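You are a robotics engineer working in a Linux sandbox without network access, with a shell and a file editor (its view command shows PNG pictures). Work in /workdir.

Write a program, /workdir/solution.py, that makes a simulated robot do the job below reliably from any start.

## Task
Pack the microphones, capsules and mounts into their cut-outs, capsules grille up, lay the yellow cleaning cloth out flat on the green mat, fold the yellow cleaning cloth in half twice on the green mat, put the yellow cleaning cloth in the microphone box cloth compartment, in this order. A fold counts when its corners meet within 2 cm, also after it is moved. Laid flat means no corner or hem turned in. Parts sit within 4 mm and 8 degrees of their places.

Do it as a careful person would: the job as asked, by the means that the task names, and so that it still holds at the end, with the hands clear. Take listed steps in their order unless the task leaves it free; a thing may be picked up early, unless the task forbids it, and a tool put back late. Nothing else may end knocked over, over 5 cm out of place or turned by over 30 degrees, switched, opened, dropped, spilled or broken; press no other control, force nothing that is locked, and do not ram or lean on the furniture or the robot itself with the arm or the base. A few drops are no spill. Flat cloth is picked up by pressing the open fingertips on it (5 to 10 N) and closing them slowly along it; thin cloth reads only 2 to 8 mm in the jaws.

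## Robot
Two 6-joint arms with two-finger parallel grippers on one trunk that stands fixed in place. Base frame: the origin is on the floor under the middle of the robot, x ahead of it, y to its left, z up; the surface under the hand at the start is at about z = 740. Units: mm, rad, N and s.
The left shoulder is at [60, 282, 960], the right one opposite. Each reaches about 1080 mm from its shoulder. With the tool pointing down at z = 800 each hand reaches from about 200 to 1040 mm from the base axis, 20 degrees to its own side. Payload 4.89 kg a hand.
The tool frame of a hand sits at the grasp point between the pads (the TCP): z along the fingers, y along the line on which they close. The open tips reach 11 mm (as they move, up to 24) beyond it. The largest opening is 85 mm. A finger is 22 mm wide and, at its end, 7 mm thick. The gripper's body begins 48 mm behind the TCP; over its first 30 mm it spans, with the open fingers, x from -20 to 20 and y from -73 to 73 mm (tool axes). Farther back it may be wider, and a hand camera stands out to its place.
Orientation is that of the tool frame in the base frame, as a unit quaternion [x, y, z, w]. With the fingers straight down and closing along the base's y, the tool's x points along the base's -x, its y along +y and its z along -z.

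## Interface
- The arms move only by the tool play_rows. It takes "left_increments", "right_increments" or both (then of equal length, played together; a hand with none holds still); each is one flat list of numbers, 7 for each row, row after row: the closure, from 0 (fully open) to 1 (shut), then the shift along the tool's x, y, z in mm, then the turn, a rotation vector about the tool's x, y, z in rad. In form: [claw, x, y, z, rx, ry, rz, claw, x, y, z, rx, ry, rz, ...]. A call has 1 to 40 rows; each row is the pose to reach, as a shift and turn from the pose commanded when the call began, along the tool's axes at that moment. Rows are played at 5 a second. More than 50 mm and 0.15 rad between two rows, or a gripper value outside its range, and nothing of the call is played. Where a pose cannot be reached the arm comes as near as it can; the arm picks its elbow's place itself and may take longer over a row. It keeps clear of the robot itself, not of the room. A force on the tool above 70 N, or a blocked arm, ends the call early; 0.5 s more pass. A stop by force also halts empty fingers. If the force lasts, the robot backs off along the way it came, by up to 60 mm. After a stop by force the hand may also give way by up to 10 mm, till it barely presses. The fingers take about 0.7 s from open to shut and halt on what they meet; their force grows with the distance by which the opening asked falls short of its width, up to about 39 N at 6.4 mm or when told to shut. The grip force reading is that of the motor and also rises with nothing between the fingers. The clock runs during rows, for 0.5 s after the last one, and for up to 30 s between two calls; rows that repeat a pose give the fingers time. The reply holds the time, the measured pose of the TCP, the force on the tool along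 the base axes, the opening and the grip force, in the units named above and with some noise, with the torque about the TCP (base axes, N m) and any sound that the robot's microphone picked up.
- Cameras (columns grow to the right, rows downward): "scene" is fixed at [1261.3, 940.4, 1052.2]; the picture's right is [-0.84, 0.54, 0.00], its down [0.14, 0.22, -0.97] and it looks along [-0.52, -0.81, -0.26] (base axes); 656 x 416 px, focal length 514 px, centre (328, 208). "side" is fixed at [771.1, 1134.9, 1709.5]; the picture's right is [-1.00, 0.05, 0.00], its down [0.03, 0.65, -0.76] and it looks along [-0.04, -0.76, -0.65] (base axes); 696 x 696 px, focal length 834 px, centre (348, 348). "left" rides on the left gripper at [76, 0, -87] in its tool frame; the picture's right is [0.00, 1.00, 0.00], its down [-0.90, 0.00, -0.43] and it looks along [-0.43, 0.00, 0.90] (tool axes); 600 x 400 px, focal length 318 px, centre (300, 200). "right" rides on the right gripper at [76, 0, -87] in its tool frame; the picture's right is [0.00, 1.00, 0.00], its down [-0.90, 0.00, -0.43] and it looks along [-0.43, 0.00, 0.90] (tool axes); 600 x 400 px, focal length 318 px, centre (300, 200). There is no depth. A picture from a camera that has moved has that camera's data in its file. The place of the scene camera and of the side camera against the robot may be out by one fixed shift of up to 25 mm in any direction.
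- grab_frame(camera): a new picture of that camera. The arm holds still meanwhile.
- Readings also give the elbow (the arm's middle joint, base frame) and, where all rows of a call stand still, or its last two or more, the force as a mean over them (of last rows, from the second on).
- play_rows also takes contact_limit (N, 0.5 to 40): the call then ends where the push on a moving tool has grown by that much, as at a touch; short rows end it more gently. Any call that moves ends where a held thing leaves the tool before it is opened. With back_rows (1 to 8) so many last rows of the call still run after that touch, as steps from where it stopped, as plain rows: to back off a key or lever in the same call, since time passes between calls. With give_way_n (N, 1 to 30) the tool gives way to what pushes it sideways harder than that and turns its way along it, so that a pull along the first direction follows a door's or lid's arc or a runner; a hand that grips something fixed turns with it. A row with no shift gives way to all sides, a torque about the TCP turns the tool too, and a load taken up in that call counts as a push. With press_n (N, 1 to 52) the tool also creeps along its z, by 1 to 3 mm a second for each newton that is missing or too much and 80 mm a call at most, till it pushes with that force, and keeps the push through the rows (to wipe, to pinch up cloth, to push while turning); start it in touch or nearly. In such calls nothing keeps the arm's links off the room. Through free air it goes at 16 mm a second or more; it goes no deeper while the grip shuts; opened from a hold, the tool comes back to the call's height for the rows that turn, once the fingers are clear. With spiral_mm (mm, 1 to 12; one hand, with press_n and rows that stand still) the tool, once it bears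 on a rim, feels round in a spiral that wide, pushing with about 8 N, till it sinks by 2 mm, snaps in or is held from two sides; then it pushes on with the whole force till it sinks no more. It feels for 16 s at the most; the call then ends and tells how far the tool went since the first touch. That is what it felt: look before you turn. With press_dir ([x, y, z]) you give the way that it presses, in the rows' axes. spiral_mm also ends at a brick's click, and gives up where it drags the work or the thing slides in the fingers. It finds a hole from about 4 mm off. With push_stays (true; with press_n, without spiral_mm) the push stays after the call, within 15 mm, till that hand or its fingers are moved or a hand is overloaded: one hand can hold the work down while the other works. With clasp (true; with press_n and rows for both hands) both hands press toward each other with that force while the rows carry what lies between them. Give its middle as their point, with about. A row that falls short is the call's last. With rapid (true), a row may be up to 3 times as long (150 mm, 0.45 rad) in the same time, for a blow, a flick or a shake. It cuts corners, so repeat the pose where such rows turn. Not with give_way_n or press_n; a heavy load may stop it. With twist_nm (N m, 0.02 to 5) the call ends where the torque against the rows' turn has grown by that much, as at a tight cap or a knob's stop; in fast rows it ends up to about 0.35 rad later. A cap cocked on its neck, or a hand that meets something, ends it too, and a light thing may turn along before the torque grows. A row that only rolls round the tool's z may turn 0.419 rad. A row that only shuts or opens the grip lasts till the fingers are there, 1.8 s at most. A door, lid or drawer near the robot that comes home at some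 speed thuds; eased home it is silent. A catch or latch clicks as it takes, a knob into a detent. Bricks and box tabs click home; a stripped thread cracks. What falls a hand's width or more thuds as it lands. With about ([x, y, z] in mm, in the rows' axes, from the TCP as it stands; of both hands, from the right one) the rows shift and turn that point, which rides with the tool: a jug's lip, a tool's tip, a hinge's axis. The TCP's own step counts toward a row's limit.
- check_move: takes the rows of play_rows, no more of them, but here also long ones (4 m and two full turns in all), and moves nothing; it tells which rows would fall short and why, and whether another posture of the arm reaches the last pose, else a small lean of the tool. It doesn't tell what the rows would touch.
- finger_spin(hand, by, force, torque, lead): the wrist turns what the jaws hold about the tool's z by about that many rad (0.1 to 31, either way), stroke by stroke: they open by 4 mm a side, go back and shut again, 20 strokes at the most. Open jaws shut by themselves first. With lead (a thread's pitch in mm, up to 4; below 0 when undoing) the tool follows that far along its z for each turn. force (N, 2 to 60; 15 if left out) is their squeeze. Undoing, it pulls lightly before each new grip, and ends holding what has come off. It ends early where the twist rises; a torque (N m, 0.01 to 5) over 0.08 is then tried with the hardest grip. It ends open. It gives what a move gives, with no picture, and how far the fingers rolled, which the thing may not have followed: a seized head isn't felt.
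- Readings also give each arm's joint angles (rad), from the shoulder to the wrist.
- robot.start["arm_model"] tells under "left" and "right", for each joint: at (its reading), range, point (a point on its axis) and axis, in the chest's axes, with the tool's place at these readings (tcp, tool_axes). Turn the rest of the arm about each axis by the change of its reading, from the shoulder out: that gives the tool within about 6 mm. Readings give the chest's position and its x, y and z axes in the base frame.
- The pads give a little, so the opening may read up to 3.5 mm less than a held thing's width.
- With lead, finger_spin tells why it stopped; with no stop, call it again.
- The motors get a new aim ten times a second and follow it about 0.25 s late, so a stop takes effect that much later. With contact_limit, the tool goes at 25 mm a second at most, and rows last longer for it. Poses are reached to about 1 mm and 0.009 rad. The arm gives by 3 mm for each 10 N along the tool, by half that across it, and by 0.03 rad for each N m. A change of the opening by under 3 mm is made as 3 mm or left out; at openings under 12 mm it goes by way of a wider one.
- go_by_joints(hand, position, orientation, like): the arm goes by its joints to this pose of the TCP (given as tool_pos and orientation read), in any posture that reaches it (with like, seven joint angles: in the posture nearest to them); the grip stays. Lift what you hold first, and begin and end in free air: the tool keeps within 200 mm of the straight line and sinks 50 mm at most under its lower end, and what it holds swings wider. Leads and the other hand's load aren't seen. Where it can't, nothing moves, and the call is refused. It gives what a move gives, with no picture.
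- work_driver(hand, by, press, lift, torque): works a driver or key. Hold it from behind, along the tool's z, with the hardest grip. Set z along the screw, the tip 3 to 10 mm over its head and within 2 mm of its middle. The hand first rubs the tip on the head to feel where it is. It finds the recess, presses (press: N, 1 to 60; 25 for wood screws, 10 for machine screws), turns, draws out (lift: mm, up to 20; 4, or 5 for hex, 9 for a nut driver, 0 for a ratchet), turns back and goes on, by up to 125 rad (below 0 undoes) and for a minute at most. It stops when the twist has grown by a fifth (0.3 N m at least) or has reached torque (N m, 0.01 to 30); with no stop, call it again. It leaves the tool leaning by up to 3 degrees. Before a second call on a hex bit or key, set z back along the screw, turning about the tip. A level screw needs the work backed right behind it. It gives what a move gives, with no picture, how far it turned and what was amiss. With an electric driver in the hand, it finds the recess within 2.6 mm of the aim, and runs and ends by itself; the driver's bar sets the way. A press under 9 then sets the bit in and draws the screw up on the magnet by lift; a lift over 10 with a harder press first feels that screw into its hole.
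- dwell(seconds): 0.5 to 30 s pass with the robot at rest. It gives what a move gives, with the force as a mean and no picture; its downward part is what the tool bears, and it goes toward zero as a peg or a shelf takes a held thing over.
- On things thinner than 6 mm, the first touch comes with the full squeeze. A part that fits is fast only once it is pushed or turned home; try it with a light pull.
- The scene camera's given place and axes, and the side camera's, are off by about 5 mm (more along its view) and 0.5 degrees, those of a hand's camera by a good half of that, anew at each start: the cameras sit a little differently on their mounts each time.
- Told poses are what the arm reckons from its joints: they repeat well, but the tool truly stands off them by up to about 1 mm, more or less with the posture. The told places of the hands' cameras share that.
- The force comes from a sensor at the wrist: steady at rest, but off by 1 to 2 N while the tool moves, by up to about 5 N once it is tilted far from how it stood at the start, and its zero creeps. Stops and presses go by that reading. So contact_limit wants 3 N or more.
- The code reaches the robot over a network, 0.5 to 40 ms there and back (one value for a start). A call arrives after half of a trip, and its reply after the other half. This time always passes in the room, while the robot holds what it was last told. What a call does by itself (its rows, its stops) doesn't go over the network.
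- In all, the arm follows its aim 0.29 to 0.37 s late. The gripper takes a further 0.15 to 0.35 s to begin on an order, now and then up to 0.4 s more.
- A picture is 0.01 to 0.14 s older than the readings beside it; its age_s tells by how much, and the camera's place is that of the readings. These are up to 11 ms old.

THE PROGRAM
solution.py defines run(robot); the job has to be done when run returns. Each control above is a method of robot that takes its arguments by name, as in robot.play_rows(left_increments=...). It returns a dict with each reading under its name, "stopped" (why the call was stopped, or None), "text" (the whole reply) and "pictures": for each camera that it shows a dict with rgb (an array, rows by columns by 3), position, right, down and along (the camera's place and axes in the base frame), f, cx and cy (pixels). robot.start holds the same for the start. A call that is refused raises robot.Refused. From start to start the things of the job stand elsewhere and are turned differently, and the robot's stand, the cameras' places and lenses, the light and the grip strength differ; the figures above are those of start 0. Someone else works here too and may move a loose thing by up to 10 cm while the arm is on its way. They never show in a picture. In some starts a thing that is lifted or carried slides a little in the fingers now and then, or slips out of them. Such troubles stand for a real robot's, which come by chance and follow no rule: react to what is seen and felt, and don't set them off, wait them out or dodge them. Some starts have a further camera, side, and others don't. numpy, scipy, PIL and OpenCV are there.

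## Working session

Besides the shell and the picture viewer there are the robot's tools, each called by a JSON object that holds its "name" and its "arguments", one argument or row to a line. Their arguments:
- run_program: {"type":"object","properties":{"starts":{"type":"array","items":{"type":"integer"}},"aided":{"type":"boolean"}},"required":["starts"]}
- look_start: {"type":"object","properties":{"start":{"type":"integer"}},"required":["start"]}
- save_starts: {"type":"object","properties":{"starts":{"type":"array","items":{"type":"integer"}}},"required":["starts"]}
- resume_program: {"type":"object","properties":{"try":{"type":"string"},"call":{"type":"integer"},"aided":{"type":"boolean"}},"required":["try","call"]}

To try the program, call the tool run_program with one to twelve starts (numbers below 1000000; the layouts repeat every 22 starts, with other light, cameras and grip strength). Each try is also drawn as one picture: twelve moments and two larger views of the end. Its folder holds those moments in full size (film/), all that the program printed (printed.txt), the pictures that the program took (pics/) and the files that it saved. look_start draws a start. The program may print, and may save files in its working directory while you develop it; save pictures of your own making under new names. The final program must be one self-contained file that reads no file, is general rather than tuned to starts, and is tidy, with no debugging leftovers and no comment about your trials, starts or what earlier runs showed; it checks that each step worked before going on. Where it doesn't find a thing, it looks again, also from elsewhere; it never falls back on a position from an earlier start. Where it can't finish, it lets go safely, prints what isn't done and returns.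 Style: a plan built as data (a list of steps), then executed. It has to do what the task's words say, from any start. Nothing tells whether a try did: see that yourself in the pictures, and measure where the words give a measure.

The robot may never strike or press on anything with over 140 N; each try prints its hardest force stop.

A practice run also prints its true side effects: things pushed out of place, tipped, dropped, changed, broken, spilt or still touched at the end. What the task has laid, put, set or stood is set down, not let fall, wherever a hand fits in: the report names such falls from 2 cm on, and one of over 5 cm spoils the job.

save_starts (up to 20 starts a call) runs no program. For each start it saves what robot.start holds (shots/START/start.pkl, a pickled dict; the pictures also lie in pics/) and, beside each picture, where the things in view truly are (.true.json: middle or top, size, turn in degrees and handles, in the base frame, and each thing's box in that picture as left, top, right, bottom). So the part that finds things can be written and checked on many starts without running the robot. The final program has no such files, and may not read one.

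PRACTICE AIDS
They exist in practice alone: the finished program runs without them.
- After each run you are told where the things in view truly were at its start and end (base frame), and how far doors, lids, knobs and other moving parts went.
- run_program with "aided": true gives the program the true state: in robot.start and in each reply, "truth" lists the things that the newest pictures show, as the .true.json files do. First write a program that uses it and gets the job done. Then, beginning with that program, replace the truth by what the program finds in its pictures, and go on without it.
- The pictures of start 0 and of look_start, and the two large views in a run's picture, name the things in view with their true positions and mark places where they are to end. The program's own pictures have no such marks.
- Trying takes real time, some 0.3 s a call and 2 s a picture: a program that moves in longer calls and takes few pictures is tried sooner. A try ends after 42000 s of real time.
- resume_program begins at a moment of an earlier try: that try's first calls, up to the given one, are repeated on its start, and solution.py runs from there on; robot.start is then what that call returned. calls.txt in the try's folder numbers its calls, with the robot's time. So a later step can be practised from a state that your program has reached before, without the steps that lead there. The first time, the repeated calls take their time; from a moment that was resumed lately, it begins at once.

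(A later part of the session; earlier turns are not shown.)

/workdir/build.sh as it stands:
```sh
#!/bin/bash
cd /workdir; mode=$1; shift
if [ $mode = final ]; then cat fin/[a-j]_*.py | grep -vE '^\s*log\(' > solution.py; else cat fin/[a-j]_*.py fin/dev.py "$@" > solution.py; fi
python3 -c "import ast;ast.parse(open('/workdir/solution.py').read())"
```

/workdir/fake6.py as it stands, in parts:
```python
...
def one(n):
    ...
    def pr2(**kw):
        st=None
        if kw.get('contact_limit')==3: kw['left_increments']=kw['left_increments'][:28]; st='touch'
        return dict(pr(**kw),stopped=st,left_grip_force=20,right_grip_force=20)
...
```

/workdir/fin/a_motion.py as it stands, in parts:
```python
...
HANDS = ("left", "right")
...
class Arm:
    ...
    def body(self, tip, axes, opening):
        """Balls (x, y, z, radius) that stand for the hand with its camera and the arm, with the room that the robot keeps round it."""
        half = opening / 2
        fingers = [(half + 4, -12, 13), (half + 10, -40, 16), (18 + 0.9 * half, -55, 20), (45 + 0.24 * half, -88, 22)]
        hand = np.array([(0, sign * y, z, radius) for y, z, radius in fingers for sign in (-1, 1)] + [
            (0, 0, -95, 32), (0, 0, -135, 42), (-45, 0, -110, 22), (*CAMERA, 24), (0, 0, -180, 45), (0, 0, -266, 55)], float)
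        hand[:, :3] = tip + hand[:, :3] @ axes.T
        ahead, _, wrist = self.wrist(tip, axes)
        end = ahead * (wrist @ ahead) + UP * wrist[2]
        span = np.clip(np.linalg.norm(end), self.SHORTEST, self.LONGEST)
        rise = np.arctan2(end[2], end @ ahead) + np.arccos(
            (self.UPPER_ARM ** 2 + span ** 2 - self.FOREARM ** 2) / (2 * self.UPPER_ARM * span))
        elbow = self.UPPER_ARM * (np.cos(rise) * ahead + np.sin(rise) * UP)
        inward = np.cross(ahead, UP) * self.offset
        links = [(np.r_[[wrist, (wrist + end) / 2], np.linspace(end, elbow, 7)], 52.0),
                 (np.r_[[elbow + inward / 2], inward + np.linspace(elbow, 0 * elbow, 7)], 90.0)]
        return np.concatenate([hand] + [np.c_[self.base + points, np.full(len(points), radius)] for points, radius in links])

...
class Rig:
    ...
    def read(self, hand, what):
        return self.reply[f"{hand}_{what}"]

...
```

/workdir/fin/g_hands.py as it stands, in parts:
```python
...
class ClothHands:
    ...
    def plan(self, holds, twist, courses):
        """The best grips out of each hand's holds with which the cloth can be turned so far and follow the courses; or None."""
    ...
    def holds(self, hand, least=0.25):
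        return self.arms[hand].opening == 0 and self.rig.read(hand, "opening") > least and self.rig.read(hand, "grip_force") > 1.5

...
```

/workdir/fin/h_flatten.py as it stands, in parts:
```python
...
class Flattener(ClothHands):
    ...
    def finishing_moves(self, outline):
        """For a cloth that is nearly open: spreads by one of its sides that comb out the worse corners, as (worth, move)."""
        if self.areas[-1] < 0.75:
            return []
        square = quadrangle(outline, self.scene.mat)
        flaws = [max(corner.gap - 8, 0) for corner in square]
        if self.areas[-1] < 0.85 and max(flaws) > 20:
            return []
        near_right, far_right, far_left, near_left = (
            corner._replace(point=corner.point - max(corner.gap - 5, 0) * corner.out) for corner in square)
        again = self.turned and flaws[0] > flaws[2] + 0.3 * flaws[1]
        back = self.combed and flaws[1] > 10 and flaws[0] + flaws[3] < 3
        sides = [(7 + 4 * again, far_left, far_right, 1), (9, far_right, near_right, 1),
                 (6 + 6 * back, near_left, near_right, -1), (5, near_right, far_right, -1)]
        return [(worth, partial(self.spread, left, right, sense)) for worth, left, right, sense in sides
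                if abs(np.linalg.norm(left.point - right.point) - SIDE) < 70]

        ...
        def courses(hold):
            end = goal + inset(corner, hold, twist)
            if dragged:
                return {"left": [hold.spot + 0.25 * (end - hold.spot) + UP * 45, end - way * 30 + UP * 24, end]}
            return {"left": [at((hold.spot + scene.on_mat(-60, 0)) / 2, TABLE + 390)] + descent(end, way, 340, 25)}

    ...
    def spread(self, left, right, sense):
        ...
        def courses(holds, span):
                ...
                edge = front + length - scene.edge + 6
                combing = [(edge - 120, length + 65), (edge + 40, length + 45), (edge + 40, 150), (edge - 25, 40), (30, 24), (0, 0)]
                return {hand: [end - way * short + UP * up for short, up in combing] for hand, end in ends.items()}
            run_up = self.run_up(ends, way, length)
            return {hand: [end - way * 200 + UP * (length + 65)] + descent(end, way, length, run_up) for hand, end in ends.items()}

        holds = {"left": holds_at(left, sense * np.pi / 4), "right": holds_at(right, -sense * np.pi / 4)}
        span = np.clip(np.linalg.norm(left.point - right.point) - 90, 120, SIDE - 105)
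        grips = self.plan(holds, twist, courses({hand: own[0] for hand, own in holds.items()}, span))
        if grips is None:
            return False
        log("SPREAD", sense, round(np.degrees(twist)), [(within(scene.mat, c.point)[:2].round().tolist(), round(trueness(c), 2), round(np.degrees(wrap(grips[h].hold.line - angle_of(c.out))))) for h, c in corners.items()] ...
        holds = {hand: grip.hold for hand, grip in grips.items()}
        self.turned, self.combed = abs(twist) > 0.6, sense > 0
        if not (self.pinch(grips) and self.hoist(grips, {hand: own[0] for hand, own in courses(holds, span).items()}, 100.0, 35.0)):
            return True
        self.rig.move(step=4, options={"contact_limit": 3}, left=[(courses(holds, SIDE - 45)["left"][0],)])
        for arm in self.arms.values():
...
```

```bash
cd /workdir && python3 - <<'E'
p='fin/h_flatten.py'; s=open(p).read()
s=s.replace('''        sides = [(7 + 4 * again, far_left''','''        stale = self.combed and not self.turned and self.areas[-1] < self.areas[-2] + 0.04
        sides = [(7 + 4 * again - 5.5 * stale, far_left''')
s=s.replace('''        grips = self.plan(holds, twist, courses({hand: own[0] for hand, own in holds.items()}, span))
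''','''        slack, taut = (courses({hand: own[0] for hand, own in holds.items()}, width) for width in (span, span + 55))
        grips = self.plan(holds, twist, {hand: slack[hand][:1] + taut[hand][1:3] + slack[hand][1:] for hand in HANDS})
''')
open(p,'w').write(s)
p='fin/a_motion.py'; s=open(p).read()
s=s.replace('''                 (np.r_[[elbow + inward / 2], inward + np.linspace(elbow, 0 * elbow, 7)], 90.0)]''','''                 (np.array([elbow + inward / 2]), 100.0), (inward + np.linspace(elbow, 0 * elbow, 7), 90.0)]''')
open(p,'w').write(s)
p='fake6.py'; s=open(p).read()
s=s.replace("[:28]; st","[:7*13]; st")
open(p,'w').write(s)
E
./build.sh dev; OMP_NUM_THREADS=1 timeout 570 python3 fake6.py
```

```text
0 t=326 cpu=21 parking [ -55.  -421.1] [ 75.5 -41.7 -62.9   0. ]; edge -213.0; DRAW; S-1 -36; S1 90; S1 0; S-1 0; POSES [0.22, 0.15]; POSES [0.34, 0.5]; POSES [0.12]; POSES [0.22, 0.15]; POSES [0.27, 0.21]; STOW -4 180 -0.5
1 t=336 cpu=16 parking [  61.5 -365.4] [143.4 -94.7 -10.  -10. ]; edge -213.0; DRAW; S-1 -36; S1 90; S1 0; S-1 0; POSES [0.22, 0.15]; POSES [0.23, 0.5]; POSES [0.13]; POSES [0.19, 0.2]; POSES [0.2, 0.52]; STOW 91 0 0.5
2 t=338 cpu=17 parking [  -3.7 -373.7] [ 257.6 -166.9  -39.6  -20. ]; edge -213.0; DRAW; S-1 -36; S1 90; S1 0; S-1 0; POSES [0.22, 0.15]; POSES [0.18, 0.5]; POSES [0.13]; POSES [0.19, 0.2]; POSES [0.2, 0.52]; STOW 93 0 0.5
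3 t=337 cpu=20 parking [  60.5 -368. ] [ 186.4 -127.3   -0.1   -5. ]; edge -213.0; DRAW; S-1 -36; S1 90; S1 0; S-1 0; POSES [0.22, 0.15]; POSES [0.18, 0.5]; POSES [0.13]; POSES [0.19, 0.2]; POSES [0.2, 0.52]; STOW 93 0 0.5
4 t=333 cpu=17 parking [   9.1 -367.7] [153.7 -85.6 -64.3  10. ]; edge -213.0; DRAW; S-1 -36; S1 90; S1 0; S-1 0; POSES [0.22, 0.15]; POSES [0.34, 0.5]; POSES [0.12]; POSES [0.22, 0.15]; POSES [0.18, 0.34]; STOW 92 0 0.5
5 t=335 cpu=16 parking [  12.5 -371.8] [ 403.8 -149.2   -0.7   70. ]; edge -213.0; DRAW; S-1 -36; S1 90; S1 0; S-1 0; POSES [0.22, 0.15]; POSES [0.34, 0.5]; POSES [0.12]; POSES [0.22, 0.15]; POSES [0.18, 0.34]; STOW 93 0 0.5
6 t=333 cpu=18 parking [ -24.1 -366. ] [ 188.9 -108.9 -108.9   10. ]; edge -213.0; DRAW; S-1 -36; S1 90; S1 0; S-1 0; POSES [0.22, 0.15]; POSES [0.34, 0.5]; POSES [0.12]; POSES [0.22, 0.15]; POSES [0.18, 0.33]; STOW 90 180 0.5
7 t=331 cpu=20 parking [ -35.8 -426.6] [ 343.8 -163.9 -121.8  -40. ]; edge -213.0; DRAW; S-1 -36; S1 90; S1 0; S-1 0; POSES [0.22, 0.15]; POSES [0.34, 0.5]; POSES [0.12]; POSES [0.22, 0.15]; POSES [0.27, 0.21]; STOW -9 0 -0.5
8 t=335 cpu=20 parking [  11.5 -364.7] [ 204.1 -126.6   21.9  -10. ]; edge -213.0; DRAW; S-1 -36; S1 90; S1 0; S-1 0; POSES [0.22, 0.15]; POSES [0.34, 0.5]; POSES [0.12]; POSES [0.22, 0.15]; POSES [0.18, 0.34]; STOW 92 0 0.5
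9 t=340 cpu=22 parking [  55.2 -365.1] [275.7 -84.8 -42.5 -50. ]; edge -213.0; DRAW; S-1 -36; S1 90; S1 0; S-1 0; POSES [0.22, 0.15]; POSES [0.23, 0.5]; POSES [0.13]; POSES [0.19, 0.2]; POSES [0.2, 0.52]; STOW 91 0 0.5
10 t=340 cpu=29 parking [ 115.8 -364.7] [288.9 -91.9 -91.9  40. ]; edge -213.0; DRAW; S-1 -36; S1 90; S1 0; S-1 0; POSES [0.22, 0.15]; POSES [0.41, 0.6]; POSES [0.12]; POSES [0.19, 0.2]; POSES [0.17, 0.43]; STOW 92 180 0.5
11 t=341 cpu=16 parking [ 156.5 -363.4] [ 294.2  -43.  -106.8  -45. ]; edge -213.0; DRAW; S-1 -36; S1 90; S1 0; S-1 0; POSES [0.22, 0.15]; POSES [0.23, 0.5]; POSES [0.13]; POSES [0.19, 0.2]; POSES [0.2, 0.52]; STOW 92 180 0.5
12 t=341 cpu=18 parking [ -16.3 -375.3] [ 309.6 -106.7  -43.2  -50. ]; edge -213.0; DRAW; S-1 -36; S1 90; S1 0; S-1 0; POSES [0.22, 0.15]; POSES [0.23, 0.5]; POSES [0.12]; POSES [0.19, 0.2]; POSES [0.2, 0.52]; STOW 95 0 0.5
13 t=332 cpu=20 parking [  90.3 -369.1] [ 66.5 -24.  -24.    0. ]; edge -213.0; DRAW; S-1 -36; S1 90; S1 0; S-1 0; POSES [0.22, 0.15]; POSES [0.18, 0.5]; POSES [0.13]; POSES [0.19, 0.2]; POSES [0.2, 0.52]; STOW 93 180 0.5
14 t=332 cpu=19 parking [   6.3 -363.9] [351.8 -96.9 -75.6  60. ]; edge -213.0; DRAW; S-1 -36; S1 90; S1 0; S-1 0; POSES [0.22, 0.15]; POSES [0.34, 0.5]; POSES [0.12]; POSES [0.22, 0.15]; POSES [0.18, 0.34]; STOW 89 0 0.5
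15 t=337 cpu=11 parking [  92.9 -368. ] [215.7   0.  -90.   30. ]; edge -213.0; S-1 0; S1 144; S1 90; S1 0; S-1 0; POSES [0.19, 0.18]; POSES [0.23, 0.32]; POSES [0.12]; POSES [0.19, 0.17]; POSES [0.23, 0.57]; STOW 93 180 0.5
16 t=333 cpu=21 parking [  90.6 -365.9] [130.2 -42.4 -84.9   5. ]; edge -213.0; DRAW; S-1 -36; S1 90; S1 0; S-1 0; POSES [0.17, 0.2]; POSES [0.34, 0.5]; POSES [0.12]; POSES [0.22, 0.15]; POSES [0.18, 0.34]; STOW 92 180 0.5
17 t=329 cpu=16 parking [ -45.6 -423.7] [ 220.1 -132.9 -175.4    0. ]; edge -213.0; DRAW; S-1 -36; S1 90; S1 0; S-1 0; POSES [0.22, 0.15]; POSES [0.34, 0.5]; POSES [0.12]; POSES [0.22, 0.15]; POSES [0.27, 0.21]; STOW -5 180 -0.5
18 t=335 cpu=19 parking [  54.1 -366.7] [161.4 -82.   45.3   5. ]; edge -213.0; DRAW; S-1 -36; S1 90; S1 0; S-1 0; POSES [0.22, 0.15]; POSES [0.18, 0.5]; POSES [0.13]; POSES [0.19, 0.2]; POSES [0.23, 0.52]; STOW 93 0 0.5
19 t=344 cpu=14 parking [ 113.5 -365.2] [348.1 -48.1 -90.5 -65. ]; edge -213.0; FETCH left; S-1 -36; S1 90; S1 0; S-1 0; POSES [0.22, 0.15]; POSES [0.18, 0.5]; POSES [0.13]; POSES [0.19, 0.2]; POSES [0.23, 0.52]; STOW 92 180 0.5
20 t=330 cpu=19 parking [  87.4 -367.5] [ 92.1 -46.  -24.8  10. ]; edge -213.0; DRAW; S-1 -36; S1 90; S1 0; S-1 0; POSES [0.22, 0.16]; POSES [0.57, 0.65]; POSES [0.12]; POSES [0.22, 0.16]; POSES [0.19, 0.25]; STOW 91 180 0.5
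21 t=333 cpu=14 parking [  17.  -367.6] [ 250.1 -106.7  -43.2   35. ]; edge -213.0; DRAW; S-1 -36; S1 90; S1 0; S-1 0; POSES [0.22, 0.15]; POSES [0.34, 0.5]; POSES [0.12]; POSES [0.22, 0.15]; POSES [0.18, 0.34]; STOW 92 0 0.5
All steps are done.
All steps are done.
All steps are done.
All steps are done.
All steps are done.
All steps are done.
All steps are done.
All steps are done.
All steps are done.
All steps are done.
All steps are done.
All steps are done.
All steps are done.
All steps are done.
All steps are done.
All steps are done.
All steps are done.
All steps are done.
All steps are done.
All steps are done.
All steps are done.
All steps are done.
```

```bash
cd /workdir && cat fin/f_pack.py; python3 u4.py 045 2279 | cut -c1-1500
```

```text
# ---------------------------------------------------------------- packing

GRIP_HEIGHT = {"microphone": 8.0, "capsule": 13.0, "mount": 15.5}     # fingertips over the part's underside
GRIP_WIDTH = {"microphone": 20.0, "capsule": 21.0, "mount": 12.0}
CARRY = 46.0                      # a carried part's underside over the table
LEAST_ROOM = 2.5                  # for the fingers beside a part
PROBES = [(0, 0), (1, 0), (-1, 0), (0, 1), (0, -1), (1, 1), (-1, -1), (1, -1), (-1, 1), (2, 0), (-2, 0), (0, 2), (0, -2)]
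UNTIPPED = [(lean, lean) for lean in sorted(np.arange(-0.5, 0.51, 0.05), key=abs)]      # the hand's leans, first and last
TIPPED = {0.0: [(-0.79, 0.52)], np.pi: [(0.52, -0.79)]}                                 # by its yaw against the part's
QUARTERS = [(-55, 15), (55, 15), (55, -95), (-55, -95), (55, 110), (-55, 110)]          # of the box, for closer looks

Grasp = namedtuple("Grasp", "hand yaw last_yaw lean last_lean shift")


def width_of(part):
    return GRIP_WIDTH[part.kind] if part.stands else part.size[1]


def fingertips(part, grasp):
    """The pose in which the fingertips take the part; one that has fallen, low down and near its foot."""
    x, z = (0.0, GRIP_HEIGHT[part.kind]) if part.stands else (9.5 - part.size[0] / 2, 2.0)
    tip = placed(part.pose, [x, 0, part.level + z + 11 * abs(np.sin(grasp.lean))])
    return tip + grasp.shift * heading(grasp.yaw), tool_down(grasp.yaw, grasp.lean)


class Packer:
    """Moves the parts into their cut-outs, and the box over the table."""

    def __init__(self, scene):
        self.scene, self.rig, self.arms = scene, scene.rig, scene.arms
        self.home = None

    def cut_out(self, kind, index):
        return cut_out(self.scene.box, kind, index)

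    def parts_in(self, picture):
        return find_parts(picture, self.scene.box, self.scene.packed)

    def free_spot(self, part, others):
        """The pose on the compartment's floor with the most room round the part; a fallen one points to the nearer arm."""
        box, reach = self.scene.box, max(part.size[0] / 2 - 17, 0)
        spots = placed(box, [[(x + share * reach, y, 0) for share in (0, -1, -0.5, 0.5, 1)]
                             for x in range(-90, 91, 10) for y in range(-10, 141, 10)])
        rooms = np.min([-clearance(spots, compartment_of(box), COMPARTMENT_HALF)] + [gap_to(other, spots) for other in others], axis=(0, 2))
        arm = self.arms[self.scene.nearer_hand(box)]
        spot = spots[np.argmax(np.minimum(rooms, 55) - 0.05 * np.linalg.norm(spots[:, 0] - arm.base, axis=1)), 0]
        return np.r_[spot[:2], box[2] if part.stands else arm.bearing(spot) + np.pi]

    def room(self, points, others):
        """The least gap between these points and the walls and parts that reach up to them."""
        box = self.scene.box
        x, y, z = within(box, points).T
        solids = [(gap_to(other, points), other.level + other.size[2]) for other in others]
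        solids += [(abs(clearance(points, box, np.add(INNER_HALF, 3))) - 3, RIM),
                   (np.where(abs(x) < INNER_HALF[0], abs(y - DIVIDER) - 3, np.inf), RIM)]
        return min(np.min(gaps[z < top + 1], initial=20.0) for gaps, top in solids)

    def finger_room(self, part, grasp, others):
        """The gap that is left beside the fingers when they touch the part."""
        tip, axes = fingertips(part, grasp)
        corners = [(x, side * (width_of(part) / 2 + 9.5 - z / 10), z) for x in (-11, 0, 11) for side in (-1, 1) for z in (0, -12, -24)]
        return self.room(tip + corners @ axes.T, others)

    def plan_grasp(self, part, goal, others):
        """The best way to take the part to the goal. A microphone keeps the way that its head points; a fallen part is tipped up."""
        circle_of_yaws, sides = np.radians(np.arange(0, 360, 15)), (0.0, np.pi)
        if not part.stands:
            ways = [(part.pose[2] + side, yaw, TIPPED[side], 0.0) for side in sides for yaw in circle_of_yaws]
            ways += [(part.pose[2] + side, goal[2] + side, UNTIPPED, 12.0) for side in sides]
        elif part.kind == "capsule":
            ways = [(yaw, yaw + more, UNTIPPED, 0.0) for yaw in circle_of_yaws for more in (0.0, 0.5, -0.5, 1.0, -1.0)]
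        else:
            ways = [(part.pose[2] + first, goal[2] + second, UNTIPPED, 0.0) for first in sides for second in sides]
        tips, choices = (at(part.pose, TABLE + 16), at(goal, TABLE + 16)), []
        for (hand, arm), (*yaws, options, cost) in itertools.product(self.arms.items(), ways):
            leans = next((leans for leans in options if all(arm.reaches(tip + UP * rise, tool_down(yaw, lean), 6.0)
                                                            for tip, yaw, lean in zip(tips, yaws, leans) for rise in (0, 60))), None)
            if leans is None:
                continue
            rolls = [arm.posture(tip, tool_down(yaw, lean))[1] for tip, yaw, lean in zip(tips, yaws, leans)]
            cost += (6 * abs(leans[0]) + 0.5 * abs(rolls[1] - rolls[0]) + 0.1 * np.abs(rolls).sum() + 0.1 * (hand == "right")
                     + 0.8 * (hand not in self.scene.errors) + 5.0 * (part.kind == "microphone" and np.cos(yaws[1] - yaws[0]) < 0))
            for shift in (0.0, 22.0, -22.0) if part.kind == "microphone" else (0.0,):
                grasp = Grasp(hand, *yaws, *leans, shift)
                room = self.finger_room(part, grasp, others)
                choices.append((cost + 0.1 * abs(shift) + 0.5 * max(0.0, 8.0 - room) + 30 * (room < LEAST_ROOM), grasp))
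        if not choices:
            raise Halt(f"the {part.kind} is out of reach")
        return min(choices)[1]

    def seated(self, picture, kind, index):
        """Whether the picture shows the part's top just where it is when the part sits in this cut-out."""
        goal = self.cut_out(kind, index)
        pose, share, _ = fit_outline([picture], top_outline(kind, FLOOR), goal, (4, 3, 2))
        marks = {"microphone": [(x, 0) for x in range(-40, 41, 10)], "mount": [(0, 0), (2, 0), (-2, 0)],
                 "capsule": [9.6 * heading(angle)[:2] for angle in np.arange(12) * np.pi / 6]}[kind]
        top = project(picture, placed(pose, [[(*mark, FLOOR + SIZES[kind][2]) for mark in marks]]))
        foam = project(picture, placed(self.scene.box, [[(x, -103.5, FOAM) for x in range(-100, 101, 10)]]))
        red = picture["rgb"][..., 0].astype(np.float32)
        glow = np.median(sample(red, top)) / np.median(sample(red, foam)[in_sight(picture, foam)])
        log("seated?", kind, index, (pose - goal)[:2], round(share, 2), round(glow, 2))
        ends_blurred = kind == "microphone" and picture["position"][2] > TABLE + 260
        return np.linalg.norm((pose - goal)[:2]) < 2.5 and (share > (0.55 if kind == "microphone" else 0.6) or ends_blurred) and glow > 1.3

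    def search(self, kind, index, attempt):
        """The loose part of this kind that is nearest to its cut-out, or None; the other parts; and whether it was examined."""
        scene, goal = self.scene, self.cut_out(kind, index)
        looks = [partial(scene.inspect, attempt)] + [partial(self.look_closely, placed(scene.box, [*spot, 0]), 260) for spot in QUARTERS]
        for look in looks:
            parts = self.parts_in(look())
            for part in sorted(parts[len(scene.packed):], key=lambda part: np.linalg.norm((part.pose - goal)[:2])):
                others = [other for other in parts if other is not part]
                if part.kind != kind:
                    continue
                if not attempt and part.stands and clearance(at(part.pose, 0), compartment_of(scene.box), COMPARTMENT_HALF) < 0:
                    return part, others, False
                part, others = self.examine(part, others)
                if part:
                    return part, others, True
        return None, [], False

    def look_closely(self, point, height):
        hand = self.scene.nearer_hand(point)
        self.scene.calibrate(hand)
        return self.scene.look(hand, point, height)

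    def examine(self, part, others):
        """The part as a close look from above shows it, standing or fallen, or None; and the other parts."""
        picture = self.look_closely(part.pose, 200)
        seen = self.parts_in(picture)[len(self.scene.packed):]
        found = next((each for each in seen if each.kind == part.kind and np.linalg.norm((each.pose - part.pose)[:2]) < 20), None)
        if found is None:
            return None, others
        others = [each for each in others + seen if gap_to(found, at(each.pose, 0)) > 4]
        if part.kind == "mount":
            return examine_mount(picture, found), others
        return (found if found.stands else examine_capsule(picture, found)), others

    def pack(self, kind, index):
        """Brings a part into this cut-out. After a failed try it looks closer; what has fallen is stood up, what is hemmed in is nudged."""
        tried = []
        while (kind, index) not in self.scene.packed:
            part, others, examined = self.search(kind, index, len(tried))
            if part is None or len(tried) == 14:
                raise Halt(f"no {kind} goes into this cut-out" if part else f"no loose {kind} is to be seen")
            tried.append(part.pose)
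            goal = self.cut_out(kind, index) if part.stands else self.free_spot(part, others)
            grasp = self.plan_grasp(part, goal, others)
            stuck = sum(np.linalg.norm((pose - part.pose)[:2]) < 3 for pose in tried) % 3 == 0
            log("PART", kind, within(self.scene.box, at(part.pose, 0))[:2], round(np.degrees(wrap(part.pose[2] - self.scene.box[2]))), part.level, part.size, part.stands, np.round([*grasp[1:], self.finger_room(part, grasp, others)], 2).tolist())
            if stuck or self.finger_room(part, grasp, others) < LEAST_ROOM:
                self.nudge(part, others)
            elif part.stands:
                self.transfer(part, index, others, examined)
            elif self.take(part, grasp, others):
                self.set_down(grasp, goal)

    def check(self):
        """Looks whether all parts still sit in their cut-outs; those that don't count as unpacked again."""
        doubtful = set(self.scene.packed)
        for attempt in range(4):
            picture = self.scene.inspect(attempt)
            doubtful = {place for place in doubtful if not self.seated(picture, *place)}
            if not doubtful:
                return
        self.scene.packed -= doubtful
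        raise Halt("a part has left its cut-out")

    def transfer(self, part, index, others, examined):
        """One try at bringing the part into its cut-out. If it doesn't go in, it is set down where there is room."""
        kind, scene = part.kind, self.scene
        places = [(kind, each) for each in (0, 1) if np.linalg.norm((part.pose - self.cut_out(kind, each))[:2]) < 3.5]
        for _ in range(3):
            grasp = self.plan_grasp(part, self.cut_out(kind, index), others)
            scene.calibrate(grasp.hand)
            scene.go(grasp.hand, at(part.pose, TABLE + HOVER + part.level - FLOOR), tool_down(grasp.yaw, grasp.lean))
            picture = scene.picture(grasp.hand)
            if not scene.track_box(picture):
                return
            if places and self.seated(picture, *places[0]):
                return scene.packed.update(places)
            near = [seen.pose for seen in self.parts_in(picture) if seen.kind == kind and seen.stands
                    and np.linalg.norm((seen.pose - part.pose)[:2]) < (3 if examined else 15)] + [part.pose] * examined
            if not near:
                return
            twist = 0.0 if kind == "capsule" else wrap(near[0][2] - part.pose[2], np.pi)
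            part, grasp = part._replace(pose=np.r_[near[0][:2], part.pose[2] + twist]), grasp._replace(yaw=grasp.yaw + twist)
            if abs(twist) < 0.15:
                break
        hand, arm, last_yaw = grasp.hand, self.arms[grasp.hand], grasp.last_yaw - scene.box[2]
        if not self.take(part, grasp, others):
            return
        ahead, grip = heading(grasp.yaw) @ (arm.tip - at(part.pose, 0)), arm.tip[2] - TABLE - part.level

        def seat(height):
            yaw = last_yaw + scene.box[2]
            return at(self.cut_out(kind, index), TABLE + height + grip) + ahead * heading(yaw), tool_down(yaw, grasp.lean)

        stopped = self.rig.move(step=22, hold=2, **{hand: [(at(arm.tip, TABLE + CARRY + grip),), seat(CARRY)]})
        if self.rig.read(hand, "opening") < GRIP_WIDTH[kind] - 5:
            log("lost it")
            return self.let_go(hand, 30.0)
        if stopped or not (scene.track_box(scene.picture(hand))
                           and self.insert(hand, *seat(FLOOR), max(0.0, FOAM - FLOOR + 0.5 - GRIP_HEIGHT[kind]))):
            log("put back")
            return self.set_down(grasp, self.free_spot(part, others))
        self.let_go(hand, GRIP_WIDTH[kind] + 9)
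        scene.go(hand, at(self.cut_out(kind, index), TABLE + HOVER), arm.axes)
        picture = scene.picture(hand)
        if scene.track_box(picture) and self.seated(picture, kind, index):
            scene.packed.add((kind, index))

    def take(self, part, grasp, others):
        (tip, axes), room = fingertips(part, grasp), self.finger_room(part, grasp, others)
        if not part.stands:
            self.scene.go(grasp.hand, at(tip, TABLE + HOVER), axes)
        log("grasp", part.kind, grasp.hand, np.degrees([grasp.yaw, grasp.lean]), round(room, 1), within(self.scene.box, tip))
        return self.grasp(grasp.hand, tip, axes, width_of(part) + np.clip(1.2 * room, 3.5, 16), width_of(part))

    def grasp(self, hand, tip, axes, opening, width):
        """Comes down from above, at most to the first touch, and shuts the fingers; True if they then hold a thing of this width."""
        rig, arm = self.rig, self.arms[hand]
        must(rig.move(step=8, hold=1, **{hand: [(at(tip, max(tip[2] + 29, TABLE + 52)), axes, opening)]}))
        arm.sync(rig.reply)
        rig.move(hold=1, options={"contact_limit": 5}, **{hand: [(tip, axes)]})
        if arm.tip[2] < tip[2] + 11:
            rig.move(**{hand: [(None, None, 0.0)]})
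            arm.sync(rig.reply)
            if abs(rig.read(hand, "opening") - width) < 2.5:
                return True
        self.let_go(hand, opening)
        return False

    def set_down(self, grasp, spot):
        """Sets the held part down on this spot of the compartment's floor, by touch."""
        hand, axes = grasp.hand, tool_down(grasp.last_yaw, grasp.last_lean)
        arm, opening = self.arms[hand], self.rig.read(hand, "opening")
        spot = at(spot, TABLE + FLOOR) + grasp.shift * heading(grasp.last_yaw)
        self.rig.move(step=22, **{hand: [(at(arm.tip, TABLE + 70),), (at(spot, TABLE + 70), axes), (spot + UP * 36,)]})
        self.rig.move(step=2, options={"contact_limit": 4}, **{hand: [(spot + UP * (1 + 11 * abs(np.sin(grasp.last_lean))),)]})
        self.let_go(hand, opening + 12)

    def nudge(self, part, others):
        """Strokes the part's top with the shut fingertips, so that it rolls or slides away from what is nearest to it."""
        half = np.divide(part.size[:2], 2)
        outline = placed(part.pose, [(x, y, part.level + 5) for x in np.linspace(-half[0], half[0], 9) for y in (-half[1], half[1])])
        ways = [heading(part.pose[2] + angle) for angle in np.radians([90, -90, 60, -60, 120, -120, 30, -30, 150, -150, 0, 180])]
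        way = max(ways, key=lambda way: sum(self.room(outline + step * way, others) for step in (3, 8)))
        hand, top = self.scene.nearer_hand(part.pose), at(part.pose, TABLE + 62) + 2 * way
        arm = self.arms[hand]
        log("NUDGE", within(self.scene.box, top), round(np.degrees(wrap(angle_of(way) - self.scene.box[2]))))
        self.scene.go(hand, top, tool_down(arm.bearing(top) + wrap(angle_of(way) - arm.bearing(top), np.pi)), 0.0)
        if self.rig.move(step=2, options={"contact_limit": 3}, **{hand: [(at(top, TABLE + part.level + 12),)]}):
            self.rig.move(step=3, **{hand: [(arm.tip + 16 * way - 1.5 * UP,), (arm.tip + 28 * way + UP,)]})
        self.let_go(hand, 0.0)

    def insert(self, hand, tip, axes, shy):
        """Lowers the held part into its cut-out, feeling round for it; tells whether it went in."""
        arm, depth = self.arms[hand], FOAM - FLOOR
        self.rig.move(step=10, hold=2, options={"contact_limit": 5}, **{hand: [(tip + UP * (depth + 4), axes)]})
        arm.sync(self.rig.reply)
        for x, y in PROBES:
            goal = tip + 0.9 * (x * unit(at(axes[:, 0], 0)) + y * axes[:, 1])
            if x or y:
                self.rig.move(hold=1, **{hand: [(arm.tip + UP * 2.5,), (at(goal, arm.tip[2] + 2.5), axes)]})
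            self.rig.move(step=1.2, options={"contact_limit": 3.5}, **{hand: [(at(goal, arm.tip[2] - 0.5), axes), (goal + UP * shy,)]})
            log("probe", x, y, np.array(self.rig.read(hand, "tool_pos")) + TIP * axes[:, 2] - tip, self.rig.read(hand, "ft_torque"))
            if arm.tip[2] - tip[2] < depth - 3.5:
                return True
        return False

    def let_go(self, hand, opening):
        arm = self.arms[hand]
        self.rig.move(**{hand: [(None, None, opening)]})
        self.rig.move(step=15, **{hand: [(at(arm.tip, max(arm.tip[2], TABLE + 55)),)]})

    # ------------------------------------------------------------ moving the box

    def parking(self):
        """The nearest pose for the box, over bare table, that leaves the mat free and the compartment within reach."""
        scene, bare = self.scene, False
        for y in (-500, -230):
            chart, seen = bare_table(scene.look("right", scene.on_mat(100, y), 520, scene.mat[2] + np.pi / 2), scene.mat, scene.box)
            bare = bare | seen
        solid = ndimage.binary_opening(~bare, np.ones((2, 1))) | ndimage.binary_opening(~bare, np.ones((1, 2)))
        room = np.float32(chart.scale * ndimage.distance_transform_edt(~ndimage.binary_propagation(solid, mask=~bare)))
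        rim = np.array(rectangle((0, 0), BOX_HALF, 0, 25, (0, 0), "red"))[:, :3] * [1, 1, 0]
        shifts = np.array([scene.on_mat(x, y) - scene.on_mat(0, 0) for x in range(-300, 451, 15) for y in range(-330, 100, 8)])

        def swept(points, twist, share=1.0):
            return placed(scene.box + [0, 0, twist], points) + share * shifts[:, None]

        def crowding(rims, margin):
            return 20 * np.maximum(margin - sample(room, chart.cell(rims)), 0).sum(1)

        choices = []
        for twist in np.radians(np.arange(-90, 91, 5)):
            turning = [placed(scene.box + [0, 0, share * twist], rim) for share in (0.25, 0.5, 0.75, 1.0)]
            cost = (np.linalg.norm(shifts, axis=1) + 200 * abs(twist) + crowding(turning, 7).sum()
                    + sum(crowding(swept(rim, twist, share), margin) for share, margin in ((0.33, 9), (0.67, 14), (1.0, 14))))
            x, y, _ = np.moveaxis(within(scene.mat, swept(rim, twist)), 2, 0)
            cost += 10 * np.maximum(np.minimum(y + 238, 250 - x), 0).max(1)
            middle = swept([[0, COMPARTMENT, 0]], twist)[:, 0, :2]
            cost += 3 * sum(np.maximum(np.linalg.norm(middle - self.arms[hand].base[:2], axis=1) - reach, 0)
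                            for hand, reach in zip(HANDS, (740, 820)))
            choices.append((cost.min(), *shifts[cost.argmin(), :2], twist))
        log("parking", within(scene.mat, at(scene.box + min(choices)[1:], 0))[:2], np.array(min(choices)) * [1, 1, 1, 57.3])
        return scene.box + min(choices)[1:]

    def slide_box(self, goal, tolerance, turn_first):
        """Slides the box by its divider to this pose; it is turned on the spot, before or after that."""
        scene = self.scene

        def pose(box):
            return placed(box, [0, DIVIDER, FOAM + 2.5 + 11 * abs(np.sin(lean))]), tool_down(box[2] + side, lean)

        for attempt in range(6):
            scene.inspect(attempt)
            goal = np.r_[goal[:2], scene.box[2] + wrap(goal[2] - scene.box[2])]
            log("box miss", np.linalg.norm((goal - scene.box)[:2]), np.degrees(goal[2] - scene.box[2]))
            if np.linalg.norm((goal - scene.box)[:2]) + 150 * abs(goal[2] - scene.box[2]) < tolerance:
                return
            between = np.r_[scene.box[:2], goal[2]] if turn_first else np.r_[goal[:2], scene.box[2]]
            path, choices = np.r_[np.linspace(scene.box, between, 4), np.linspace(between, goal, 4)[1:]], []
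            for (hand, arm), side, lean in itertools.product(self.arms.items(), (0, np.pi), np.arange(-0.5, 0.51, 0.05)):
                poses = [pose(box) for box in path]
                rolls = np.array([arm.posture(*each)[1] for each in poses])
                if np.ptp(rolls) < 2.5 and all(arm.reaches(tip + UP * rise, axes, 6) for tip, axes in poses for rise in (0, 55)):
                    choices.append((6 * abs(lean) + 0.1 * abs(rolls).max() + 0.8 * (hand not in scene.errors), hand, side, lean))
            if not choices:
                break
            _, hand, side, lean = min(choices)
            tip, axes = pose(scene.box)
            scene.go(hand, at(tip, TABLE + HOVER), axes)
            if hand in scene.errors and not scene.track_box(scene.picture(hand)):
                continue
            if self.grasp(hand, *pose(scene.box), 24.0, 4.5):
                self.rig.move(step=12, hold=1, **{hand: [pose(box) for box in path[1:]]})
                scene.box = goal
                self.let_go(hand, 24.0)
        raise Halt("the box does not come to its place")

    def park_box(self):
        self.scene.inspect()
        if self.home is None:
            self.home = self.scene.box
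        self.slide_box(self.parking(), 15.0, True)

    def return_box(self):
        if self.home is not None:
            self.slide_box(self.home, 8.0, False)
2279 13 lost it FAIL pack mount 2 no 
  LAY@648 [102:0.29] DRAW [103:0.45] S-1:-43 [104:0.86/0.17.6.5] S1:94 [105:1.03/2.4.12.2] S1:82 [106:1.02/4.2.1.6] S1:91 [107:1.00/7.1.12.6] S1:92 [108:1.04/3.13.2.7] S1:92 END 910
```

```bash
cd /workdir && awk '/STEP pack mount 2/{f=1} /STEP check/{f=0} f' runs/045_start2279/log.txt | grep -vE "^track|^  #[0-9]+ t=" | cut -c1-200 | head -120
```

```text
STEP pack mount 2
  #179 pic p046 left [[988, 459, 741], [1006, 558, 741], [1023, 698, 743], [950, 531, 742]] 0.27 792.0
PART mount [-9.1 47. ] 81 8.0 (32.0, 20.0, 33.0) True [5.41, 5.56, -0.0, -0.0, 0.0, 20.0]
  #181 pic p047 left [[988, 459, 741], [1006, 558, 741], [1023, 698, 743], [950, 531, 742]] 0.27 792.0
  #183 pic p048 left [[988, 459, 741], [1006, 558, 741], [1023, 698, 743], [950, 531, 742]] 0.27 792.0
  #185 pic p049 left [[988, 459, 741], [1006, 558, 741], [1023, 698, 743], [950, 531, 742]] 0.27 792.0
mount? [0.15, 0.2, 0.1, 0.12] False
PART mount [-7.4 48. ] 117 8.0 (32.0, 20.0, 33.0) True [6.02, 5.56, -0.0, -0.0, 0.0, 20.0]
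  #187 pic p050 left [[988, 459, 741], [1006, 558, 741], [1023, 698, 743], [950, 531, 742]] 0.27 792.0
grasp mount left [345.  -0.] 20.0 [-7.7 48.3 23.5]
  #194 pic p051 left [[988, 459, 741], [1006, 558, 741], [1023, 698, 743], [950, 531, 742]] 0.27 792.0
  #196 pic p052 left [[988, 459, 741], [1006, 558, 741], [1023, 698, 743], [950, 531, 742]] 0.27 792.0
mount? [0.19, 0.2, 0.08, 0.13] False
PART mount [-12.8  43.3] 101 8.0 (32.0, 20.0, 33.0) True [5.76, 5.56, -0.0, -0.0, 0.0, 20.0]
  #198 pic p053 left [[988, 459, 741], [1006, 558, 741], [1023, 698, 743], [950, 531, 742]] 0.27 792.0
grasp mount left [330.  -0.] 20.0 [-12.9  43.8  23.5]
  #205 pic p054 left [[988, 459, 741], [1006, 558, 741], [1023, 698, 743], [950, 531, 742]] 0.27 792.0
  #207 pic p055 left [[988, 459, 741], [1006, 558, 741], [1023, 698, 743], [950, 531, 742]] 0.27 792.0
mount? [0.16, 0.2, 0.11, 0.14] False
PART mount [-11.   44.9] 116 8.0 (32.0, 20.0, 33.0) True [6.02, 5.56, -0.0, -0.0, 0.0, 20.0]
NUDGE [-12.8  44.   62. ] -154
  #214 pic p056 left [[988, 459, 741], [1006, 558, 741], [1023, 698, 743], [950, 531, 742]] 0.27 792.0
  #216 pic p057 left [[988, 459, 741], [1006, 558, 741], [1023, 698, 743], [950, 531, 742]] 0.27 792.0
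mount? [0.16, 0.19, 0.11, 0.14] False
PART mount [-20.6  33.7] 116 8.0 (32.0, 20.0, 33.0) True [6.02, 5.56, -0.0, -0.0, 0.0, 20.0]
  #218 pic p058 left [[988, 459, 741], [1006, 558, 741], [1023, 698, 743], [950, 531, 742]] 0.27 792.0
grasp mount left [345.  -0.] 20.0 [-20.5  33.8  23.5]
  #225 pic p059 left [[988, 459, 741], [1006, 558, 741], [1023, 698, 743], [950, 531, 742]] 0.27 792.0
  #227 pic p060 left [[988, 459, 741], [1006, 558, 741], [1023, 698, 743], [950, 531, 742]] 0.27 792.0
mount? [0.16, 0.19, 0.08, 0.11] False
PART mount [-13.2  34.9] 117 8.0 (32.0, 20.0, 33.0) True [6.02, 5.56, -0.0, -0.0, 0.0, 20.0]
  #229 pic p061 left [[988, 459, 741], [1006, 558, 741], [1023, 698, 743], [950, 531, 742]] 0.27 792.0
grasp mount left [345.  -0.] 20.0 [-13.3  36.   23.5]
  #236 pic p062 left [[988, 459, 741], [1006, 558, 741], [1023, 698, 743], [950, 531, 742]] 0.27 792.0
  #238 pic p063 left [[988, 459, 741], [1006, 558, 741], [1023, 698, 743], [950, 531, 742]] 0.27 792.0
mount? [0.15, 0.19, 0.12, 0.12] False
PART mount [-0.8 43.9] 116 8.0 (32.0, 20.0, 33.0) True [6.02, 5.56, -0.0, -0.0, 0.0, 20.0]
  #240 pic p064 left [[988, 459, 741], [1006, 558, 741], [1023, 698, 743], [950, 531, 742]] 0.27 792.0
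grasp mount left [345.  -0.] 20.0 [-0.8 44.1 23.5]
  #247 pic p065 left [[988, 459, 741], [1006, 558, 741], [1023, 698, 743], [950, 531, 742]] 0.27 792.0
  #249 pic p066 left [[988, 459, 741], [1006, 558, 741], [1023, 698, 743], [950, 531, 742]] 0.27 792.0
mount? [0.16, 0.18, 0.09, 0.11] False
PART mount [12.5 48. ] 101 8.0 (32.0, 20.0, 33.0) True [5.76, 5.56, -0.0, -0.0, 0.0, 20.0]
  #251 pic p067 left [[988, 459, 741], [1006, 558, 741], [1023, 698, 743], [950, 531, 742]] 0.27 792.0
grasp mount left [330.  -0.] 20.0 [12.9 48.2 23.5]
  #258 pic p068 left [[988, 459, 741], [1006, 558, 741], [1023, 698, 743], [950, 531, 742]] 0.27 792.0
  #260 pic p069 left [[988, 459, 741], [1006, 558, 741], [1023, 698, 743], [950, 531, 742]] 0.27 792.0
mount? [0.17, 0.21, 0.11, 0.13] False
PART mount [ 1.  47.9] 101 8.0 (32.0, 20.0, 33.0) True [5.76, 5.56, -0.0, -0.0, 0.0, 20.0]
  #262 pic p070 left [[988, 459, 741], [1006, 558, 741], [1023, 698, 743], [950, 531, 742]] 0.27 792.0
grasp mount left [330.  -0.] 20.0 [ 1.2 47.9 23.5]
  #269 pic p071 left [[988, 459, 741], [1006, 558, 741], [1023, 698, 743], [950, 531, 742]] 0.27 792.0
  #271 pic p072 left [[988, 459, 741], [1006, 558, 741], [1023, 698, 743], [950, 531, 742]] 0.27 792.0
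mount? [0.17, 0.2, 0.1, 0.13] False
PART mount [-14.9  44.2] 101 8.0 (32.0, 20.0, 33.0) True [5.76, 5.56, -0.0, -0.0, 0.0, 20.0]
  #273 pic p073 left [[988, 459, 741], [1006, 558, 741], [1023, 698, 743], [950, 531, 742]] 0.27 792.0
grasp mount left [330.  -0.] 20.0 [-15.   44.5  23.5]
  #280 pic p074 left [[988, 459, 741], [1006, 558, 741], [1023, 698, 743], [950, 531, 742]] 0.27 792.0
  #282 pic p075 left [[988, 459, 741], [1006, 558, 741], [1023, 698, 743], [950, 531, 742]] 0.27 792.0
mount? [0.17, 0.19, 0.1, 0.12] False
PART mount [-2.  45.6] 101 8.0 (32.0, 20.0, 33.0) True [5.76, 5.56, -0.0, -0.0, 0.0, 20.0]
  #284 pic p076 left [[988, 459, 741], [1006, 558, 741], [1023, 698, 743], [950, 531, 742]] 0.27 792.0
grasp mount left [330.  -0.] 20.0 [-2.1 45.9 23.5]
  #291 pic p077 left [[988, 459, 741], [1006, 558, 741], [1023, 698, 743], [950, 531, 742]] 0.27 792.0
  #293 pic p078 left [[988, 459, 741], [1006, 558, 741], [1023, 698, 743], [950, 531, 742]] 0.27 792.0
mount? [0.17, 0.19, 0.09, 0.15] False
PART mount [-4.2 44.7] 101 8.0 (32.0, 20.0, 33.0) True [5.76, 5.56, -0.0, -0.0, 0.0, 20.0]
  #295 pic p079 left [[988, 459, 741], [1006, 558, 741], [1023, 698, 743], [950, 531, 742]] 0.27 792.0
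grasp mount left [330.  -0.] 20.0 [-3.9 45.9 23.5]
  #302 pic p080 left [[988, 459, 741], [1006, 558, 741], [1023, 698, 743], [950, 531, 742]] 0.27 792.0
  #304 pic p081 left [[988, 459, 741], [1006, 558, 741], [1023, 698, 743], [950, 531, 742]] 0.27 792.0
mount? [0.16, 0.19, 0.1, 0.13] False
PART mount [-22.1  42. ] 101 8.0 (32.0, 20.0, 33.0) True [5.76, 5.56, -0.0, -0.0, 0.0, 20.0]
  #306 pic p082 left [[988, 459, 741], [1006, 558, 741], [1023, 698, 743], [950, 531, 742]] 0.27 792.0
grasp mount left [330.  -0.] 20.0 [-22.   42.1  23.5]
  #313 pic p083 left [[988, 459, 741], [1006, 558, 741], [1023, 698, 743], [950, 531, 742]] 0.27 792.0
  #315 pic p084 left [[988, 459, 741], [1006, 558, 741], [1023, 698, 743], [950, 531, 742]] 0.27 792.0
mount? [0.17, 0.15, 0.24, 0.28] True
PART mount [-23.4  40. ] 131 8.0 (33.0, 32.0, 20.0) False [6.28, 0.26, 0.52, -0.79, 0.0, 20.0]
grasp mount left [360.   29.8] 20.0 [-18.8  34.7  15.5]
  #325 pic p085 left [[988, 459, 741], [1006, 558, 741], [1023, 698, 743], [950, 531, 742]] 0.27 792.0
  #327 pic p086 left [[988, 459, 741], [1006, 558, 741], [1023, 698, 743], [950, 531, 742]] 0.27 792.0
mount? [0.32, 0.18, 0.04, 0.14] True
FAILED pack mount 2 no mount goes into this cut-out
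STEP pack mount 2
  #333 pic p087 left [[988, 459, 741], [1006, 558, 741], [1023, 698, 743], [950, 531, 742]] 0.27 792.0
PART mount [-57.9  98.1] 60 8.0 (32.0, 20.0, 33.0) True [5.04, 5.56, -0.0, -0.0, 0.0, 20.0]
  #335 pic p088 left [[988, 459, 741], [1006, 558, 741], [1023, 698, 743], [950, 531, 742]] 0.27 792.0
grasp mount left [286.8  -0. ] 20.0 [-57.4  99.1  23.5]
  #340 pic p089 left [[988, 459, 741], [1006, 558, 741], [1023, 698, 743], [950, 531, 742]] 0.27 792.0
probe 0 0 [-0.8 -0.2  9.9] [0.05, 0.08, 0.02]
probe 1 0 [-0.3  0.8 10.1] [0.03, -0.07, 0.02]
probe -1 0 [ 1.  -0.7 10.1] [0.01, -0.09, 0.01]
probe 0 1 [0.2 0.4 0.1] [0.14, -0.07, 0.02]
  #352 pic p090 left [[988, 459, 741], [1006, 558, 741], [1023, 698, 743], [950, 531, 742]] 0.27 792.0
seated? mount 0 [-1.7 -0.2] 1.0 2.09
```

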